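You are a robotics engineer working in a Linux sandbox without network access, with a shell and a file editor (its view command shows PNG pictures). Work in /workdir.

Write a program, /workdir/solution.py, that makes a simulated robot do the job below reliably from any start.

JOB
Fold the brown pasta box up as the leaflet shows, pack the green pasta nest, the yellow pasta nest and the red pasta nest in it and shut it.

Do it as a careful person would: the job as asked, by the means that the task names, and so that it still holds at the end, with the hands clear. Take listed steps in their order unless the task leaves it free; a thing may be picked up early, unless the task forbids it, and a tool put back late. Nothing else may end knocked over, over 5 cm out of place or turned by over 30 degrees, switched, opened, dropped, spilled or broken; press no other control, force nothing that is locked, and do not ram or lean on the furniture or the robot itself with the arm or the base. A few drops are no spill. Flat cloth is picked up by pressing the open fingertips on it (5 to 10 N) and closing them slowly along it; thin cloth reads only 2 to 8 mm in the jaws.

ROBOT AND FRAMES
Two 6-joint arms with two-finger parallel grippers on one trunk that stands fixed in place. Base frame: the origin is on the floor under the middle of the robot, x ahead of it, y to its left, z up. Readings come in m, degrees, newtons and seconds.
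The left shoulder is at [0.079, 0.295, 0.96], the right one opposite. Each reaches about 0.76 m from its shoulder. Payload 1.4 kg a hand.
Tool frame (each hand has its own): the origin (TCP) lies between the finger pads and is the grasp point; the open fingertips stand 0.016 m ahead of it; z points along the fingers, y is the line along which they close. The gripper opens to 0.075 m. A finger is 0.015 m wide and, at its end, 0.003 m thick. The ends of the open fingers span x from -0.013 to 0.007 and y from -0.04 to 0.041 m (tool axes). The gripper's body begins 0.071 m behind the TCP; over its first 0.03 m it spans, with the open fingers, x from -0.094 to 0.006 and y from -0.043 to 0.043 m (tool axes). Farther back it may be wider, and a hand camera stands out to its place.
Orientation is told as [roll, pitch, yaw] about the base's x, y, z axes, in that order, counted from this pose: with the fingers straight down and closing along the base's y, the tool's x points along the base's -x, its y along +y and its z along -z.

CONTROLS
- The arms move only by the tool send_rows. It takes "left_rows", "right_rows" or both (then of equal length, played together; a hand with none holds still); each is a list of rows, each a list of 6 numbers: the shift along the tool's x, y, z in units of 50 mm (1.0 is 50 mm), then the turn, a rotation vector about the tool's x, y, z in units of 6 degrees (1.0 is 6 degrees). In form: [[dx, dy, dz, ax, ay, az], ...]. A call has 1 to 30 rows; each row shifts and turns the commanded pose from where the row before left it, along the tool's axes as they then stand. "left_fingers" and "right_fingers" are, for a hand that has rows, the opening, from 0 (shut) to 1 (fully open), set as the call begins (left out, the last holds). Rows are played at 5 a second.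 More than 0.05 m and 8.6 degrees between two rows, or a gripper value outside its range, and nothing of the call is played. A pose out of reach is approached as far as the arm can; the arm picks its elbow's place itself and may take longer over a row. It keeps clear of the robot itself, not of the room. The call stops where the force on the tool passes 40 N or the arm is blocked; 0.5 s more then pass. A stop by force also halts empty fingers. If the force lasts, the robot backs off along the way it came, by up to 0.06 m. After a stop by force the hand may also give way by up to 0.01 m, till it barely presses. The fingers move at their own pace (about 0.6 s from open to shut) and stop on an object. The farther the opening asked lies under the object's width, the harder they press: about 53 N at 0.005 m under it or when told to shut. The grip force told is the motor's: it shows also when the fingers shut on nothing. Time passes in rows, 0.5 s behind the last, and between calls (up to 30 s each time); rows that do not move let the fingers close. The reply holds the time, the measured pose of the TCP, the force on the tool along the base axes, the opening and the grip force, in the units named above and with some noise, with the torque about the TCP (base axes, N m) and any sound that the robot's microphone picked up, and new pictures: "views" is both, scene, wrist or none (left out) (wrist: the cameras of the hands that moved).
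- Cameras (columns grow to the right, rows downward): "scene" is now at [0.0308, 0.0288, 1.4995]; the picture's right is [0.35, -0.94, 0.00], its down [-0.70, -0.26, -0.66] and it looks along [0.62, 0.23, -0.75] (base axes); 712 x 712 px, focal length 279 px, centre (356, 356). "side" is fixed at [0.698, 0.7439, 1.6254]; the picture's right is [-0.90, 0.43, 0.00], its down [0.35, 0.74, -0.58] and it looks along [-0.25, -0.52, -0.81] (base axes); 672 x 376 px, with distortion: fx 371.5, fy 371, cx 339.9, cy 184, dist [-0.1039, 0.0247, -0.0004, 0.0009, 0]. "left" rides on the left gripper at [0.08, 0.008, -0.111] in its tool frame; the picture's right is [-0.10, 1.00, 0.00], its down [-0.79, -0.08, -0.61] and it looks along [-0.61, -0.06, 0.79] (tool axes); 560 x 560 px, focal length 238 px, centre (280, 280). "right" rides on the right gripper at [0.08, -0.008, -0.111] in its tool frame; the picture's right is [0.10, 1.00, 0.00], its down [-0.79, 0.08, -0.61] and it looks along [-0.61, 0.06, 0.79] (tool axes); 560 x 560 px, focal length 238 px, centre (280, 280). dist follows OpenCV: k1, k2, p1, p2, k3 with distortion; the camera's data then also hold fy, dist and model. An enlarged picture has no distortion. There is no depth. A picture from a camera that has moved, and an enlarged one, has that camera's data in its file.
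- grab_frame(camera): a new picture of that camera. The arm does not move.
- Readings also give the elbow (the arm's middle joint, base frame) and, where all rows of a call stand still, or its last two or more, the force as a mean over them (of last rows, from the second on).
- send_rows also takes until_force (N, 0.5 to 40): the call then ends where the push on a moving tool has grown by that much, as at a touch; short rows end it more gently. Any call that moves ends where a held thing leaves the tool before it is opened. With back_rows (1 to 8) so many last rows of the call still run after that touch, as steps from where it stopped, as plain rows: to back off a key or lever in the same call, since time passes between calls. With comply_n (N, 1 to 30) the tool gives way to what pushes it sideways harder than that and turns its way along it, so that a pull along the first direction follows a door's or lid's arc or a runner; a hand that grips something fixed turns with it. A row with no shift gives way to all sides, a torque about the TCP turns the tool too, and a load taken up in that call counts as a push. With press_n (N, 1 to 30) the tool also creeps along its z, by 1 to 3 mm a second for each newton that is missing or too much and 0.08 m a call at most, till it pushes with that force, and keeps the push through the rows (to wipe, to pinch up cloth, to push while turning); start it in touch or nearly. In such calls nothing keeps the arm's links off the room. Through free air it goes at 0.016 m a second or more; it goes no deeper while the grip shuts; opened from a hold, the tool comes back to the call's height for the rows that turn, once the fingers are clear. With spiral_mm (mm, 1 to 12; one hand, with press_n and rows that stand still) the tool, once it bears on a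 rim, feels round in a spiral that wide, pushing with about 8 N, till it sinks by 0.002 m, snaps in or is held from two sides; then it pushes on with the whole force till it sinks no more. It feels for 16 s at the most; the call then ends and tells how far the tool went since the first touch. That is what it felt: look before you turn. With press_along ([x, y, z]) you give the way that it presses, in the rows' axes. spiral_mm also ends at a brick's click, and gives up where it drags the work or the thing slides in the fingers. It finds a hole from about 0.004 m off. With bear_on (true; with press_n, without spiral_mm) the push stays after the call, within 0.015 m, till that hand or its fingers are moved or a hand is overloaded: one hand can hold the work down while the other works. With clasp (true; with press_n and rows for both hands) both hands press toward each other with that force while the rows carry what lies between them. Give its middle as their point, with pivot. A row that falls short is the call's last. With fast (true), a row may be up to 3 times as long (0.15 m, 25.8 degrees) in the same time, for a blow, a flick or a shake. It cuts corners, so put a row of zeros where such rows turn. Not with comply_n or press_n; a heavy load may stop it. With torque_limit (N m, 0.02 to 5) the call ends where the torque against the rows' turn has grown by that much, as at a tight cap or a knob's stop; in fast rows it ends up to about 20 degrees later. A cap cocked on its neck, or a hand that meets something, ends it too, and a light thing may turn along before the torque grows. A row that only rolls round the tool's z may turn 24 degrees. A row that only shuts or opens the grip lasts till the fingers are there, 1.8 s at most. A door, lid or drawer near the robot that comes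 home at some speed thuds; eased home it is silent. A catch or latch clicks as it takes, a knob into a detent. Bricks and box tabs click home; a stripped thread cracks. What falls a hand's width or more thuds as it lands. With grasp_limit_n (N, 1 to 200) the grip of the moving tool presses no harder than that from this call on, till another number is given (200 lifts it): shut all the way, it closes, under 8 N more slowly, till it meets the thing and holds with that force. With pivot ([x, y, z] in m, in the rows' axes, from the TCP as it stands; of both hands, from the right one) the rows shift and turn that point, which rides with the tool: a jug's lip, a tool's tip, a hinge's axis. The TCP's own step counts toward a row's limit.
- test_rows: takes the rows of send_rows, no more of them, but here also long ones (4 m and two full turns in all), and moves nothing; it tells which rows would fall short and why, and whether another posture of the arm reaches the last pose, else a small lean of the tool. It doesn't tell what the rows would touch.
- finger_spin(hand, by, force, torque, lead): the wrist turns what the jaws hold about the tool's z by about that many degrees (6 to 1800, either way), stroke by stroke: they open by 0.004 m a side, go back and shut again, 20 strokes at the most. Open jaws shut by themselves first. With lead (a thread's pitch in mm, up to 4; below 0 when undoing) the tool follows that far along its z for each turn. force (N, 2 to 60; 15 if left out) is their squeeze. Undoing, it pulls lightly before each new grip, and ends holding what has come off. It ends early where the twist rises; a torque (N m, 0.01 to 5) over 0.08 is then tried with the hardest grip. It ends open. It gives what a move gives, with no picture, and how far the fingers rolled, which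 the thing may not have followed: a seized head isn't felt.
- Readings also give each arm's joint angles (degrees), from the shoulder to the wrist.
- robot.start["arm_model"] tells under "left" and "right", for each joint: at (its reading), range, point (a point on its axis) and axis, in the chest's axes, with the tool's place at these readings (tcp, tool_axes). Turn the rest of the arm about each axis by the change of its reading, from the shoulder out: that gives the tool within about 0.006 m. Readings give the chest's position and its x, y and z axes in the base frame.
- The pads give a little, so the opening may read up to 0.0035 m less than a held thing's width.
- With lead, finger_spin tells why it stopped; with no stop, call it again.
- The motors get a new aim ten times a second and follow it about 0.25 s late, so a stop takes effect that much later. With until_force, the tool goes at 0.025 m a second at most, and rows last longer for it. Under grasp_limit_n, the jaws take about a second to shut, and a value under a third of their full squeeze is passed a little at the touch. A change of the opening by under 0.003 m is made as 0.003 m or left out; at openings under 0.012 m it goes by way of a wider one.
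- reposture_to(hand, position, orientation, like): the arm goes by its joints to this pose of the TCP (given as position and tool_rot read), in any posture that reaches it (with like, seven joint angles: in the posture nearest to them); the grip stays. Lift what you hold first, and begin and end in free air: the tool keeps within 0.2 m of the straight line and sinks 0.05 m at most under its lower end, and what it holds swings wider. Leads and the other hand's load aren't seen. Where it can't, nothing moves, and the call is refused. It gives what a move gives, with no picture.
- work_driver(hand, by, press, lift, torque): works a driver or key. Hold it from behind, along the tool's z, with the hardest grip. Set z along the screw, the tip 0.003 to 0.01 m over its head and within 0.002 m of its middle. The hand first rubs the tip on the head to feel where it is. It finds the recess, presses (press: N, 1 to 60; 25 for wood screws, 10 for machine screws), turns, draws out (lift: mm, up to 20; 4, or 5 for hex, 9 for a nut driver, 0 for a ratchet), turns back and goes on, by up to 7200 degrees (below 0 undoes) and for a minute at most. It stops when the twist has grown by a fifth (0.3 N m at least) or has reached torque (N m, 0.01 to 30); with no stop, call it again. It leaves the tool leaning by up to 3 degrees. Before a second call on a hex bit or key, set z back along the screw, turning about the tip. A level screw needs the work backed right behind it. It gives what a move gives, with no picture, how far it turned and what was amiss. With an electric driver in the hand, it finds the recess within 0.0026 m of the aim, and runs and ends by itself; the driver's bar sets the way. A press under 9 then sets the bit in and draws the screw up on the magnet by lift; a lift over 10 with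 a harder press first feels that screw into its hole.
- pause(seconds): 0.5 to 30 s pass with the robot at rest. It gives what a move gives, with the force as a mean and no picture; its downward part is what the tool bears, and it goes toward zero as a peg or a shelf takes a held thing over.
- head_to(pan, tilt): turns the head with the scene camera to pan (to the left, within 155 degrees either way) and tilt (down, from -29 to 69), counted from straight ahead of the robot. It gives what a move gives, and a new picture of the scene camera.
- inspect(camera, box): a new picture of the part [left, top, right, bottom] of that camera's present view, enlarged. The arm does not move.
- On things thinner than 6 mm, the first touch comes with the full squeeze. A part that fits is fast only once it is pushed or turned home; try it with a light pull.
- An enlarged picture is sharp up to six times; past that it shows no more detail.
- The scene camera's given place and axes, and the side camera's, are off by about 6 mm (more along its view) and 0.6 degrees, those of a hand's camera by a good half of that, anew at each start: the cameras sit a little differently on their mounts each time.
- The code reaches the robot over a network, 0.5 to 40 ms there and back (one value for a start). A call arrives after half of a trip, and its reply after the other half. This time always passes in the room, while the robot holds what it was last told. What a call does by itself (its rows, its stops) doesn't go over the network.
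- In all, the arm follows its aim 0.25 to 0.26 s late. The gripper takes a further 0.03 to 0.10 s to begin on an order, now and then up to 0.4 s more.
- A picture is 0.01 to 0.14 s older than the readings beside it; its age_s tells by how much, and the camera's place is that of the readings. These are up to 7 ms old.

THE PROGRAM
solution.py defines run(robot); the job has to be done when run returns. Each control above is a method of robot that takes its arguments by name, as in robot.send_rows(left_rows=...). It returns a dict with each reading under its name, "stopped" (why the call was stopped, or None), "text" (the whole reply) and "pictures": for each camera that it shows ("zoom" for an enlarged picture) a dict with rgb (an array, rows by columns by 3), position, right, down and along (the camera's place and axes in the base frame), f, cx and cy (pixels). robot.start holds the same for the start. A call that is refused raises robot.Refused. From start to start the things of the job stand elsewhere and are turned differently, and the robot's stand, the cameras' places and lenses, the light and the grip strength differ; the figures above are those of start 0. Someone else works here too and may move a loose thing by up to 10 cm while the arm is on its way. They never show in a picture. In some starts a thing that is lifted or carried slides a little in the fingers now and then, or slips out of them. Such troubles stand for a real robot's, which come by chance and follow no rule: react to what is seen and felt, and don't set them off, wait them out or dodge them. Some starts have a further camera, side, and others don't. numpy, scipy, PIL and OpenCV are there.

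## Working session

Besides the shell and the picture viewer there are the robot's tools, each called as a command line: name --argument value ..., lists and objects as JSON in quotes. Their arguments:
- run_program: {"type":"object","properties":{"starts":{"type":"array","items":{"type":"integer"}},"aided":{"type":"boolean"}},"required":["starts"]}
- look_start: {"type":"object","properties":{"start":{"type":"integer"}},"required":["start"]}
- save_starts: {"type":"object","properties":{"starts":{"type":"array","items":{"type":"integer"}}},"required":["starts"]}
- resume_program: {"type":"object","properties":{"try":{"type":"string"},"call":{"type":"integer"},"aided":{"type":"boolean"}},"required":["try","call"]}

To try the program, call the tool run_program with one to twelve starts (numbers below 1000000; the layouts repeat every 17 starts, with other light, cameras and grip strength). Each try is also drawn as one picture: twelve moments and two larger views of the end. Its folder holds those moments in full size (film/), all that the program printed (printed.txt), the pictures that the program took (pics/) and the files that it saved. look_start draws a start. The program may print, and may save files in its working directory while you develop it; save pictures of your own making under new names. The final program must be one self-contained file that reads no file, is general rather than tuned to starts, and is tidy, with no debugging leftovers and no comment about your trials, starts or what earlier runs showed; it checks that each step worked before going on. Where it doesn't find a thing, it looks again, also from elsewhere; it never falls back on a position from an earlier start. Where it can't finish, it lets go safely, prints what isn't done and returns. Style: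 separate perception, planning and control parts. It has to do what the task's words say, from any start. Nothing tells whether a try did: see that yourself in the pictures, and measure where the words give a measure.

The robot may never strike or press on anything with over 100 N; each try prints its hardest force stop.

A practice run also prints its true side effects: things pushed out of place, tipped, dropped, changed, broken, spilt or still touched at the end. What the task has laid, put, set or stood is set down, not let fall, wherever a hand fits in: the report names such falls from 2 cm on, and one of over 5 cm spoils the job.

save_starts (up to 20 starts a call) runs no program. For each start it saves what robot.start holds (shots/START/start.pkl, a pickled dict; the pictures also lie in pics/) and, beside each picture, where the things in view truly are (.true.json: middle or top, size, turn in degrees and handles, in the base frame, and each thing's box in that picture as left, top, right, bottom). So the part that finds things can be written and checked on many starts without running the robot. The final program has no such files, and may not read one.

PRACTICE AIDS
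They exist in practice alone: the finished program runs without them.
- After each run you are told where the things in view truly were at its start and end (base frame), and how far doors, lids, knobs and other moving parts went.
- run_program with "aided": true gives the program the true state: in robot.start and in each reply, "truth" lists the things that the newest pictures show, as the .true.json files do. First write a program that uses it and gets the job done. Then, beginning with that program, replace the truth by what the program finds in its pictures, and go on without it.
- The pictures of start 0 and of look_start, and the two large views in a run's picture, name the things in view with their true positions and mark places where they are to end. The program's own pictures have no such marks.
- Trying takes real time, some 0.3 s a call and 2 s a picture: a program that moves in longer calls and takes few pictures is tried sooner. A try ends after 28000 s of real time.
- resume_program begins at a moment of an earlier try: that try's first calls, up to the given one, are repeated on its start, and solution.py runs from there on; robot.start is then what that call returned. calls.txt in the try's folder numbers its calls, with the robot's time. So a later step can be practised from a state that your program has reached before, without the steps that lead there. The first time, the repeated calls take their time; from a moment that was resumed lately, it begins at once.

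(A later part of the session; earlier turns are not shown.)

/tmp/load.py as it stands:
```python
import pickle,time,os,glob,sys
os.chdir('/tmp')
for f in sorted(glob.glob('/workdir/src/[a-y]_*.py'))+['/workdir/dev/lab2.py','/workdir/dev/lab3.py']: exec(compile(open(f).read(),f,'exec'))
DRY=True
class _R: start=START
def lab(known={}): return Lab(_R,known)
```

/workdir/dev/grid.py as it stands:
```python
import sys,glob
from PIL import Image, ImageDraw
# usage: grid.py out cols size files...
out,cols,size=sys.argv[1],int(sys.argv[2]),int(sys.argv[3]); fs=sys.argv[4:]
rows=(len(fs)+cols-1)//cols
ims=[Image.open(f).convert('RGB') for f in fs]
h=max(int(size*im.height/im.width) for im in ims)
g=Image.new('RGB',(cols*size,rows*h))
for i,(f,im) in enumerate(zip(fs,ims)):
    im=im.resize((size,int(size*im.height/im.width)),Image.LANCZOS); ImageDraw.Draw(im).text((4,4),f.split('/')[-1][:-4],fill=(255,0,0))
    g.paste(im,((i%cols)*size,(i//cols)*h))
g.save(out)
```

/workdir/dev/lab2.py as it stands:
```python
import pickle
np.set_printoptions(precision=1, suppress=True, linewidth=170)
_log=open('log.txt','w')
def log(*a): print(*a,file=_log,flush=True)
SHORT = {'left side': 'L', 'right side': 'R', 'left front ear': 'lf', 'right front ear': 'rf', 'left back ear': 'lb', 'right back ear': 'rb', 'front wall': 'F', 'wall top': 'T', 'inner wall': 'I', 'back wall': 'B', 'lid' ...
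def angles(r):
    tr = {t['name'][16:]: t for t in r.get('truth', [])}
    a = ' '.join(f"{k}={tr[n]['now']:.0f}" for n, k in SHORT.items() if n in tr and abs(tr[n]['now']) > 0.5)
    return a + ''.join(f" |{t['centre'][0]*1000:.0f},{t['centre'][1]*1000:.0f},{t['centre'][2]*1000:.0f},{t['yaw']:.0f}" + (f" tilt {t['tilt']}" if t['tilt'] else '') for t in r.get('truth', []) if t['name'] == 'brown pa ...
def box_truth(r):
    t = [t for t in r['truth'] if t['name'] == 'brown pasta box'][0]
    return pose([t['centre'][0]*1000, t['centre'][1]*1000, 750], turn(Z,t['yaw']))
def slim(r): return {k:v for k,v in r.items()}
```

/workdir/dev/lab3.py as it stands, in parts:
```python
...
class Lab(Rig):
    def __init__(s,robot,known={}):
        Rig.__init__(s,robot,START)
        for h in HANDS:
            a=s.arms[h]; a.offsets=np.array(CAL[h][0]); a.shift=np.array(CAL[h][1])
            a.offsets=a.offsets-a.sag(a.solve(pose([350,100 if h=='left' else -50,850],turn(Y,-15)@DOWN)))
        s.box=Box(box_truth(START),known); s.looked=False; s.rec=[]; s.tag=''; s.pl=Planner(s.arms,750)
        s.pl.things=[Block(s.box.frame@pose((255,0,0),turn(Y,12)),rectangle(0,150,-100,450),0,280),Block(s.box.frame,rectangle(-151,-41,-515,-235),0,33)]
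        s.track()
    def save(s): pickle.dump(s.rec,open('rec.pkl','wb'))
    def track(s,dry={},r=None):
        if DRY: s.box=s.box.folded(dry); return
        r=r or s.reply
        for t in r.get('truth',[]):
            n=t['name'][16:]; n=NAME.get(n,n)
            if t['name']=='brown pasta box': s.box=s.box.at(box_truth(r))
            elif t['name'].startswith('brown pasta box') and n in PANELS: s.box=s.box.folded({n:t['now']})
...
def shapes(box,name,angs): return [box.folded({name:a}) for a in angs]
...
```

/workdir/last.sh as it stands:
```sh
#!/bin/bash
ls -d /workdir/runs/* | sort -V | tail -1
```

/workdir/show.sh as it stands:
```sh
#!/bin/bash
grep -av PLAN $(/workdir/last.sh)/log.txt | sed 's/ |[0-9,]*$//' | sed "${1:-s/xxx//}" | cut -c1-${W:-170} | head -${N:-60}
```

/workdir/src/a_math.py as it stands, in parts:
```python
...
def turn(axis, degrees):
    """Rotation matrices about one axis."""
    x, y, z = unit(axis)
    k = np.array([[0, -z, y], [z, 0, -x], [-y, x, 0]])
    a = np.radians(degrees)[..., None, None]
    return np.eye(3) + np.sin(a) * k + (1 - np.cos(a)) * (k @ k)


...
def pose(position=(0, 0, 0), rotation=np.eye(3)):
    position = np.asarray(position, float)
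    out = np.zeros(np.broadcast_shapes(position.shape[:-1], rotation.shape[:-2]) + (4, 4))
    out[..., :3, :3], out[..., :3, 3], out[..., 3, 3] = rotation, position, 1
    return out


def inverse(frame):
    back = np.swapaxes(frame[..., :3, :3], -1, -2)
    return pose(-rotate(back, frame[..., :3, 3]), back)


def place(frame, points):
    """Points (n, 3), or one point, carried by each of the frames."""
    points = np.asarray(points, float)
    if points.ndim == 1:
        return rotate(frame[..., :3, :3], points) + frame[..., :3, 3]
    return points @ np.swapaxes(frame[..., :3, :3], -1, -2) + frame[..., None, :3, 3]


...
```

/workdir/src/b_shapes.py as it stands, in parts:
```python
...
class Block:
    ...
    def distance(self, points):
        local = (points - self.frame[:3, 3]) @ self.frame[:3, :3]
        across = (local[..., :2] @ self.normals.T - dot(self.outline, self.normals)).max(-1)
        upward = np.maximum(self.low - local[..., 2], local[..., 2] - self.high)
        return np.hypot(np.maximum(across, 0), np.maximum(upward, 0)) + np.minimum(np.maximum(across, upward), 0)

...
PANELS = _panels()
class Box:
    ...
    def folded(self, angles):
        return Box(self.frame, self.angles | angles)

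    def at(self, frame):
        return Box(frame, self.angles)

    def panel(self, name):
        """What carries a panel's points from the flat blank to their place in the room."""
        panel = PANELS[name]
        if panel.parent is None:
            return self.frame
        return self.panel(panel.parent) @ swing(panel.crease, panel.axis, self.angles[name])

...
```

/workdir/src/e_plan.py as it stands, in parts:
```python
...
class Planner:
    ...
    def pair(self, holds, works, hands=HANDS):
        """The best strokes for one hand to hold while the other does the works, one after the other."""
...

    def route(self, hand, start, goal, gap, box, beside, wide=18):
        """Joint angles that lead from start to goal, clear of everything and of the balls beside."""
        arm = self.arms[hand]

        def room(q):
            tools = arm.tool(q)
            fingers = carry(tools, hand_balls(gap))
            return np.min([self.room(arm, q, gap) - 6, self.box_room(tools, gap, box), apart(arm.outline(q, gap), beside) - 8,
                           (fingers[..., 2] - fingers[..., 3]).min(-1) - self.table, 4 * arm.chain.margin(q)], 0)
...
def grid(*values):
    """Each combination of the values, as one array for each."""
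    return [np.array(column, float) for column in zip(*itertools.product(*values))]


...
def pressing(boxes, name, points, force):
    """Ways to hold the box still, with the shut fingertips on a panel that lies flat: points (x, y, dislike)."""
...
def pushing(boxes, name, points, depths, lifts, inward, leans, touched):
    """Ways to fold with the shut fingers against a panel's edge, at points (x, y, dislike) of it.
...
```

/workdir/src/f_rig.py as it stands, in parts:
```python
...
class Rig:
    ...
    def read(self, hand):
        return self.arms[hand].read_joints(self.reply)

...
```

resume_program --try "runs/027_start9" --call 236 --aided true

```text
start 9: the program ran to its end; ended at 506 s after 16 calls; force stops 0; side effects: none; picture: runs/029_start9/film.png
truly, at the start (base frame, m): brown pasta box middle [0.392, 0.069, 0.751], turned 45.0 degrees; green pasta nest middle [0.655, -0.325, 0.771], turned 47.0 degrees; brown pasta box inside top [0.391, 0.07, 0.753], turned 45.0 degrees; yellow pasta nest middle [0.589, -0.264, 0.771], turned 97.0 degrees; red pasta nest middle [0.523, -0.202, 0.771], turned 147.0 degrees; brown pasta box left back ear middle [0.24, 0.058, 0.751], turned to 0.0 degrees (shut 90.0, open 0.0); brown pasta box left side middle [0.31, -0.013, 0.751], turned to 0.0 degrees (shut 90.0, open 0.0); brown pasta box back wall middle [0.321, 0.14, 0.751], turned to -0.0 degrees (shut 90.0, open 0.0); brown pasta box left lid wing middle [0.177, 0.135, 0.751], turned to 0.0 degrees (shut 90.0, open 0.0); brown pasta box lid middle [0.253, 0.208, 0.751], turned to 0.0 degrees (shut 90.0, open 0.0); brown pasta box left front ear middle [0.383, -0.085, 0.751], turned to -0.0 degrees (shut 90.0, open 0.0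); brown pasta box front wall middle [0.464, -0.002, 0.751], turned to -0.0 degrees (shut 90.0, open 0.0); pasta board middle [0.589, -0.264, 0.754], turned 47.0 degrees; brown pasta box right back ear middle [0.403, 0.221, 0.751], turned to 0.0 degrees (shut 90.0, open 0.0); brown pasta box wall top middle [0.483, -0.022, 0.751], turned to -0.0 degrees (shut 90.0, open 0.0); brown pasta box lid flap middle [0.189, 0.272, 0.751], turned to 0.0 degrees (shut 90.0, open 0.0)
truly, at the end (base frame, m): brown pasta box middle [0.402, 0.099, 0.752], turned 46.0 degrees; green pasta nest middle [0.655, -0.325, 0.771], turned 47.0 degrees; brown pasta box inside top [0.401, 0.1, 0.753], turned 46.0 degrees; yellow pasta nest middle [0.589, -0.264, 0.771], turned 97.0 degrees; red pasta nest middle [0.523, -0.202, 0.771], turned 147.0 degrees; brown pasta box lid flap middle [0.196, 0.299, 0.752], turned to -0.0 degrees (shut 90.0, open 0.0); brown pasta box right lid wing middle [0.333, 0.313, 0.752], turned to 0.0 degrees (shut 90.0, open 0.0); brown pasta box lid middle [0.261, 0.236, 0.751], turned to 0.0 degrees (shut 90.0, open 0.0); box leaflet middle [0.505, 0.453, 0.883], turned -38.0 degrees; brown pasta box left lid wing middle [0.186, 0.162, 0.752], turned to 0.0 degrees (shut 90.0, open 0.0); brown pasta box right back ear middle [0.393, 0.199, 0.776], turned to 82.3 degrees (shut 90.0, open 0.0)
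truly, parts that move: brown pasta box left back ear turns from 90 (shut) to 0 (open) degrees: 0 at the start, 0 to 84.5 on the way, 84.5 at the end; brown pasta box left side turns from 90 (shut) to 0 (open) degrees: 0 at the start, 0 to 90.8 on the way, 88.6 at the end; brown pasta box back wall turns from 90 (shut) to 0 (open) degrees: -0 at the start, -0.1 to -0 on the way, -0 at the end; brown pasta box left lid wing turns from 90 (shut) to 0 (open) degrees: 0 at the start, 0 to 0 on the way, 0 at the end; brown pasta box lid turns from 90 (shut) to 0 (open) degrees: 0 at the start, 0 to 0.1 on the way, 0 at the end; brown pasta box left front ear turns from 90 (shut) to 0 (open) degrees: -0 at the start, -0 to 109.9 on the way, 89.6 at the end; brown pasta box front wall turns from 90 (shut) to 0 (open) degrees: -0 at the start, -0 to 89.8 on the way, 89.5 at the end; brown pasta box right back ear turns from 90 (shut) to 0 (open) degrees: 0 at the start, 0 to 82.3 on the way, 82.3 at the end
```

```bash
cd /workdir && ./show.sh 's/ lb=[0-9]* rb=[0-9]*//'; tail -1 $(./last.sh)/calls.txt
```

```text
28 r p=4.8,-61.9,21.7 F=-0,-0,-1/1 g=27 L=90 R=90 lf=90 rf=90 F=89 T=97 I=46
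down r p=-0.1,-62.7,2.8 F=-0,-0,-6/5 g=27 L=90 R=90 lf=90 rf=90 F=90 T=97 I=60
squeeze10 6.4 r p=-0.2,-62.5,2.1 F=-1,-0,-5/7 g=25 L=90 R=90 lf=90 rf=90 F=89 T=96 I=63
squeeze20 16.3 r p=-0.1,-62.6,2.1 F=-1,-0,-5/7 g=23 L=89 R=90 lf=90 rf=90 F=89 T=91 I=71
squeeze30 19.8 r p=0.3,-68.3,2.6 F=-0,1,-6/8 g=11 L=88 R=88 lf=90 rf=90 F=90 T=70 I=108
squeeze45 39.9 r p=-0.0,-70.1,1.9 F=-1,2,-5/6 g=9 L=88 R=88 lf=90 rf=90 F=90 T=73 I=107
open r p=-4.7,-66.5,-1.7 F=-1,1,-3/2 g=30 L=88 R=88 lf=90 rf=90 F=90 T=76 I=103
up r p=-5.0,-68.1,64.0 F=-0,0,3/-2 g=30 L=89 R=89 lf=90 rf=90 F=90 T=77 I=102
STATE 505.1 {'front wall': 90, 'wall top': 78, 'inner wall': 102, 'right side': 89, 'right front ear': 90, 'right back ear': 82, 'left side': 89, 'left front ear': 90, 'l
252 506.2 s inspect
```

```bash
cd /workdir
python3 - <<'E'
import pickle
r=pickle.load(open('/workdir/runs/029_start9/rec.pkl','rb'))
for a,x in r[2:7]: print([k for k in x.keys() if not k.startswith(('left','right'))], [l for l in x['text'].split('\n') if not l.startswith(('left','right','chest','head','t:'))])
E
python3 dev/grid.py /tmp/g.png 2 600 $(ls runs/029_start9/pics/*zoom.png | tail -1)
```

```text
['stopped', 'text', 't', 'chest position', 'chest axes', 'head pan, tilt', 'truth', 'pictures'] []
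['stopped', 'text', 't', 'chest position', 'chest axes', 'head pan, tilt', 'truth', 'pictures'] []
['stopped', 'text', 't', 'chest position', 'chest axes', 'head pan, tilt', 'truth', 'pictures'] []
['stopped', 'text', 't', 'chest position', 'chest axes', 'head pan, tilt', 'truth', 'pictures'] []
['stopped', 'text', 't', 'chest position', 'chest axes', 'head pan, tilt', 'truth', 'pictures'] []
```

View /tmp/g.png

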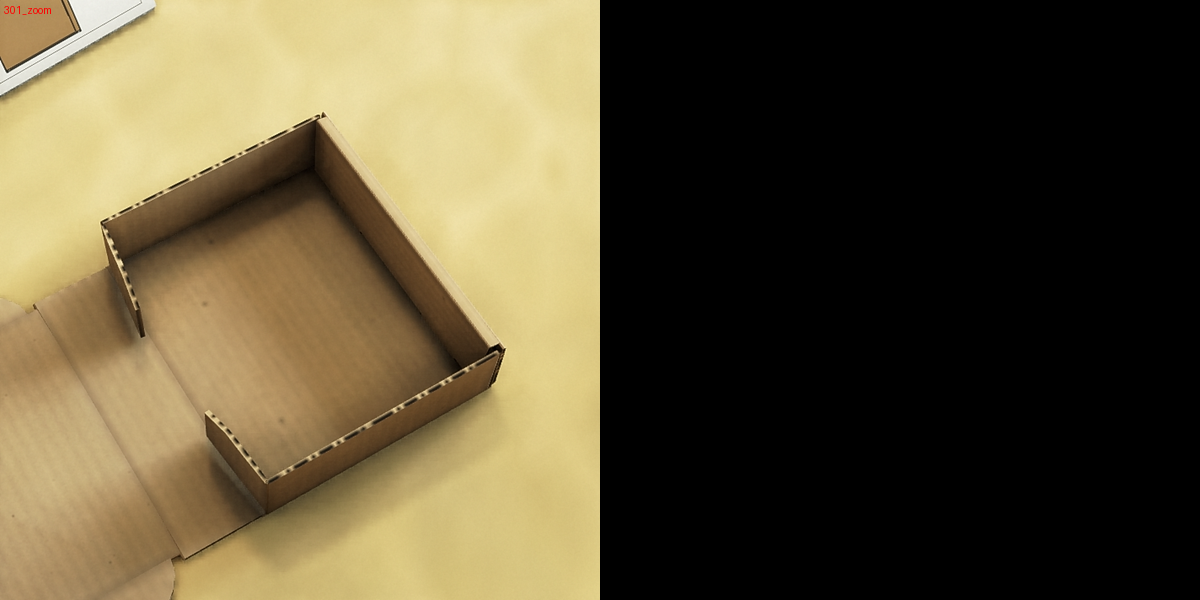

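```bash
cd /workdir
python3 - <<'E'
s=open('/workdir/src/e_plan.py').read()
s=s.replace('''    def route(self, hand''','''    def fits(self, box):
        """Whether the box has room on the table."""
        corners = np.vstack([place(box.panel(name), np.c_[panel.outline, np.zeros(len(panel.outline))]) for name, panel in PANELS.items()])
        return self.free(corners, place(box.frame, np.c_[PANELS['base'].outline, np.zeros(4)]))

    def placing(self, box, ways, good=1.6, turns=(0,)):
        """A place for the box at which the hands can do a step well, and their strokes there."""
        ahead, aside, turned = grid(range(-160, 161, 40), range(-160, 161, 40), turns)
        efforts = np.hypot(ahead, aside) / 200 + np.abs(turned) / 40
        efforts[efforts > 0] += 0.7
        best, found = np.inf, None
        for i in np.argsort(efforts):
            if efforts[i] + good >= best:
                break
            moved = box.at(pose((ahead[i], aside[i], 0)) @ box.frame @ pose(rotation=turn(Z, turned[i])))
            plan = self.pair(*ways(moved)) if efforts[i] == 0 or self.fits(moved) else None
            if plan and efforts[i] + sum(stroke.cost for stroke in plan) < best:
                best, found = efforts[i] + sum(stroke.cost for stroke in plan), (moved, plan)
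        return found

    def route(self, hand''')
open('/workdir/src/e_plan.py','w').write(s)
s=open('/workdir/dev/lab3.py').read()
s=s.replace("        s.track()\n","""        F0=s.box.frame; s.pl.free=lambda c,b: min(bl.distance(c).min() for bl in s.pl.things)>15 and place(inverse(F0),b)[:,0].min()>-185 and place(inverse(F0),c)[:,0].min()>-200
        s.track()
""",1)
s+='''def multi(box,names,rows): return [box.folded(dict(zip(names,r))) for r in rows]
LID=['back wall','lid','flap']; LIDFAM=LID+['left wing','right wing']
def back_ways(box):
    A=[(0,0,0),(0,0,0),(1,1,0),(2.5,2,0),(5,4,1),(9,7,2),(15,11,3),(24,14,4),(34,14,4)]
    pts=[(x,308.5,abs(x)/150) for x in (-40,0,40)]
    N=pushing(multi(box,LID,A),'flap',pts,[0]*9,[-5,0.5,1,1.2,1.5,1.5,1.5,1.5,1.5],[7,7,6,5,4,3,2,1.5,1],{0:0,8:0},LIDFAM)
    A=[(12,0,0),(16,4,1),(28,9,2),(42,11,3),(58,11,3),(74,8,2),(90,8,2)]
    P=pushing(multi(box,LID,A),'flap',pts,[20]*7,[0,0.5,1,1,1,1,1],[0,1,1,1,0,0,0],{8:0.2,16:0.1,24:0,32:0},LIDFAM)
    H=pressing(multi(box,LID,[(0,0,0),(90,10,3)]),'base',[(x,y,abs(x)/150) for x in (-30,0,30) for y in (-30,-5)],-16*Z)
    return H,[N,P]
def wing_ways(box,name):
    sx=np.sign(PANELS[name].crease[0]); pts=[(sx*126.3,y,abs(y-210)/100) for y in (190,210,232)]; fam=[name]; box=box.folded({'back wall':0,'lid':0})
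    A=np.array([0,0,4,8,13,18,25,33.]); N=pushing(shapes(box,name,A),name,pts,[0]*8,[-5,1,4,6,8,9,10,10],[18]*8,{0:0,6:0},fam)
    A=np.array([9,9,18,28,40,52,64,76]); M=np.interp(A,[9,28,62,76],[0,.37,.37,.26])
    P=pushing(shapes(box,name,A),name,pts,[5.5]*8,M/0.038,np.interp(A,[10,50,76],[10,7,4])*(np.arange(len(A))>0),{0:0.4,8:0.1,16:0},fam)
    A=np.array([35,50,66,82,98,115,132,150.]); S=pushing(shapes(box,name,A),name,pts,[12]*8,np.interp(A,[50,90,150],[0,.12,.14])/0.028,[0]*8,{0:0.1,8:0,16:0},fam)
    H=pressing(shapes(box,name,[0,150]),'lid',[(-sx*x,y,abs(x-10)/150) for x in (-10,20,50) for y in (160,195,230)],-24*Z)
    return H,[N,P,S]
def flap_ways(box):
    name='flap'; pts=[(x,308.5,abs(x)/150) for x in (-35,0,35)]; fam=[name]; box=box.folded({'back wall':0,'lid':0})
    A=np.array([0,0,4,8,14,22,31,42.]); N=pushing(shapes(box,name,A),name,pts,[0]*8,[-5,1,2.5,4,5,5.5,5.5,5.5],[12,12,12,12,12,11,10,8],{0:0,6:0},fam)
    A=np.array([15,15,28,42,56,70,85,100.]); P=pushing(shapes(box,name,A),name,pts,[7]*8,[0,0,2,4,4.5,4,3,3],[0,4,4,3,2,0,0,0],{0:0.4,8:0.1,16:0},fam)
    H=pressing(shapes(box,name,[0,100]),'lid',[(x,y,abs(x)/150) for x in (-35,0,35) for y in (145,175,205)],-20*Z)
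    return H,[N,P]
'''
open('/workdir/dev/lab3.py','w').write(s)
E
cat > /tmp/t3.py <<'E'
exec(open('/tmp/load.py').read())
TRAY={'left side':89,'right side':89,'left front ear':90,'right front ear':90,'left back ear':85,'right back ear':82,'front wall':90,'wall top':85,'inner wall':95}
g=lab(TRAY)
for tag,ways in (('back',back_ways),('lw',lambda b:wing_ways(b,'left wing')),('rw',lambda b:wing_ways(b,'right wing')),('flap',flap_ways)):
  t=time.time(); print(tag)
  for yaw in (45,20):
    for y in (140,80,20,-40):
        row=''
        for x in (340,380,420,460,500,540):
            b=g.box.at(pose((x,y,750),turn(Z,yaw)))
            p=g.pl.pair(*ways(b)) if g.pl.fits(b) else 0
            row+='   .  ' if p==0 else '   -  ' if p is None else f' {p[1].hand[0]}{sum(k.cost for k in p):4.1f}'
        print(yaw,f'{y:4d}',row)
  print(round(time.time()-t))
E
python3 /tmp/t3.py
```

```text
back
45  140    -     -     -   l 1.1   .     .  
45   80    -     -   l 1.9 l 0.6 l 0.4 l 0.5
45   20    -     -   l 1.3 l 0.6 l 0.2 l 0.3
45  -40    .     .   l 1.3 l 0.5   .     .  
20  140    -     .     .     .     .     .  
20   80  l 1.7 l 1.0   .     .     .     .  
20   20    .   l 0.5 l 0.1 l 0.2   .     .  
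20  -40    .     .   l 0.0 l 0.0 l 0.2   .  
5
lw
45  140    -     -     -   r 3.8   .     .  
45   80    -     -     -   r 2.5 r 0.6 r 0.3
45   20    -     -     -   r 2.5 r 0.6 r 0.3
45  -40    .     .     -   r 2.5   .     .  
20  140    -     .     .     .     .     .  
20   80    -     -     .     .     .     .  
20   20    .     -   r 3.3 r 1.0   .     .  
20  -40    .     .   r 3.4 r 0.7 r 0.4   .  
19
rw
45  140    -   l 3.8   -     -     .     .  
45   80    -   l 2.1 l 1.2 l 1.0   -     -  
45   20    -     -   l 0.8 l 0.4 l 0.6 l 1.5
45  -40    .     .   l 1.0 l 0.3   .     .  
20  140    -     .     .     .     .     .  
20   80  l 3.6 l 1.6   .     .     .     .  
20   20    .   l 0.5 l 0.7 r 1.3   .     .  
20  -40    .     .   l 0.4 l 0.7 r 1.0   .  
21
flap
45  140    -     -     -   l 1.2   .     .  
45   80    -     -   l 1.8 l 0.7 l 0.4 l 0.2
45   20    -     -   l 1.8 l 0.6 l 0.2 l 0.1
45  -40    .     .   l 1.8 l 0.5   .     .  
20  140    -     .     .     .     .     .  
20   80  l 1.6 l 1.0   .     .     .     .  
20   20    .   l 0.4 l 0.2 l 0.3   .     .  
20  -40    .     .   l 0.0 l 0.1 l 0.2   .  
5
```

```bash
cd /workdir && ls -la . src dev && wc -l src/*.py dev/*.py
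```

```text
.:
total 100
drwxr-xr-x  8 agent agent  4096 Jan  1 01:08 .
drwxr-xr-x 22 root  root   4096 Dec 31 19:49 ..
drwxr-xr-x  2 agent agent  4096 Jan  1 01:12 dev
-rwxr-xr-x  1 agent agent    54 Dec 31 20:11 last.sh
-rw-r--r--  1 agent agent     0 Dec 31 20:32 log.txt
-rwxr-xr-x  1 agent agent    72 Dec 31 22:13 mk.sh
drwxr-xr-x  2 agent agent  4096 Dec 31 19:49 pics
drwxr-xr-x 30 agent agent  4096 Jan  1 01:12 runs
drwxr-xr-x 19 agent agent  4096 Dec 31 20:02 shots
-rwxr-xr-x  1 agent agent   136 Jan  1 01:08 show.sh
-rw-r--r--  1 agent agent 47069 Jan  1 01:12 solution.py
drwxr-xr-x  2 agent agent  4096 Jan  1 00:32 src
drwxr-xr-x  3 agent agent  4096 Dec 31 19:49 start0

dev:
total 112
drwxr-xr-x 2 agent agent  4096 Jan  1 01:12 .
drwxr-xr-x 8 agent agent  4096 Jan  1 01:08 ..
-rw-r--r-- 1 agent agent  5201 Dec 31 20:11 base.py
-rw-r--r-- 1 agent agent  1388 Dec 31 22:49 dry.py
-rw-r--r-- 1 agent agent  1438 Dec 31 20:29 e1.py
-rw-r--r-- 1 agent agent  1705 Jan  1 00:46 e10.py
-rw-r--r-- 1 agent agent  1057 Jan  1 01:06 e11.py
-rw-r--r-- 1 agent agent   797 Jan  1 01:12 e12.py
-rw-r--r-- 1 agent agent  1352 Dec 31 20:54 e2.py
-rw-r--r-- 1 agent agent   278 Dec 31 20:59 e3.py
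-rw-r--r-- 1 agent agent   980 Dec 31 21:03 e4.py
-rw-r--r-- 1 agent agent  2690 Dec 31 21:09 e5.py
-rw-r--r-- 1 agent agent  1602 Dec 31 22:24 e6.py
-rw-r--r-- 1 agent agent  1165 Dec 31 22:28 e7.py
-rw-r--r-- 1 agent agent   186 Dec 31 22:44 e8.py
-rw-r--r-- 1 agent agent   390 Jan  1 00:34 e9.py
-rw-r--r-- 1 agent agent   562 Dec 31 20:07 grid.py
-rw-r--r-- 1 agent agent  3269 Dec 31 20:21 kin.py
-rw-r--r-- 1 agent agent  2970 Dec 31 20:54 lab.py
-rw-r--r-- 1 agent agent  1065 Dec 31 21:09 lab2.py
-rw-r--r-- 1 agent agent 12479 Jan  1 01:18 lab3.py
-rw-r--r-- 1 agent agent  3641 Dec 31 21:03 ops.py
-rw-r--r-- 1 agent agent  4360 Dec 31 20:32 vis0.py

src:
total 48
drwxr-xr-x 2 agent agent  4096 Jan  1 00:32 .
drwxr-xr-x 8 agent agent  4096 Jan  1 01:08 ..
-rw-r--r-- 1 agent agent  3392 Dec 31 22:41 a_math.py
-rw-r--r-- 1 agent agent  7146 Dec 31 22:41 b_shapes.py
-rw-r--r-- 1 agent agent  6946 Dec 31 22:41 c_arm.py
-rw-r--r-- 1 agent agent 15387 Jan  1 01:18 e_plan.py
-rw-r--r-- 1 agent agent  3395 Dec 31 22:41 f_rig.py
  118 src/a_math.py
  160 src/b_shapes.py
  138 src/c_arm.py
  284 src/e_plan.py
   72 src/f_rig.py
   87 dev/base.py
   25 dev/dry.py
   22 dev/e1.py
   22 dev/e10.py
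   18 dev/e11.py
   17 dev/e12.py
   25 dev/e2.py
    6 dev/e3.py
   20 dev/e4.py
   38 dev/e5.py
   25 dev/e6.py
   18 dev/e7.py
    6 dev/e8.py
   12 dev/e9.py
   12 dev/grid.py
   62 dev/kin.py
   50 dev/lab.py
   13 dev/lab2.py
  162 dev/lab3.py
   62 dev/ops.py
   66 dev/vis0.py
 1540 total
```

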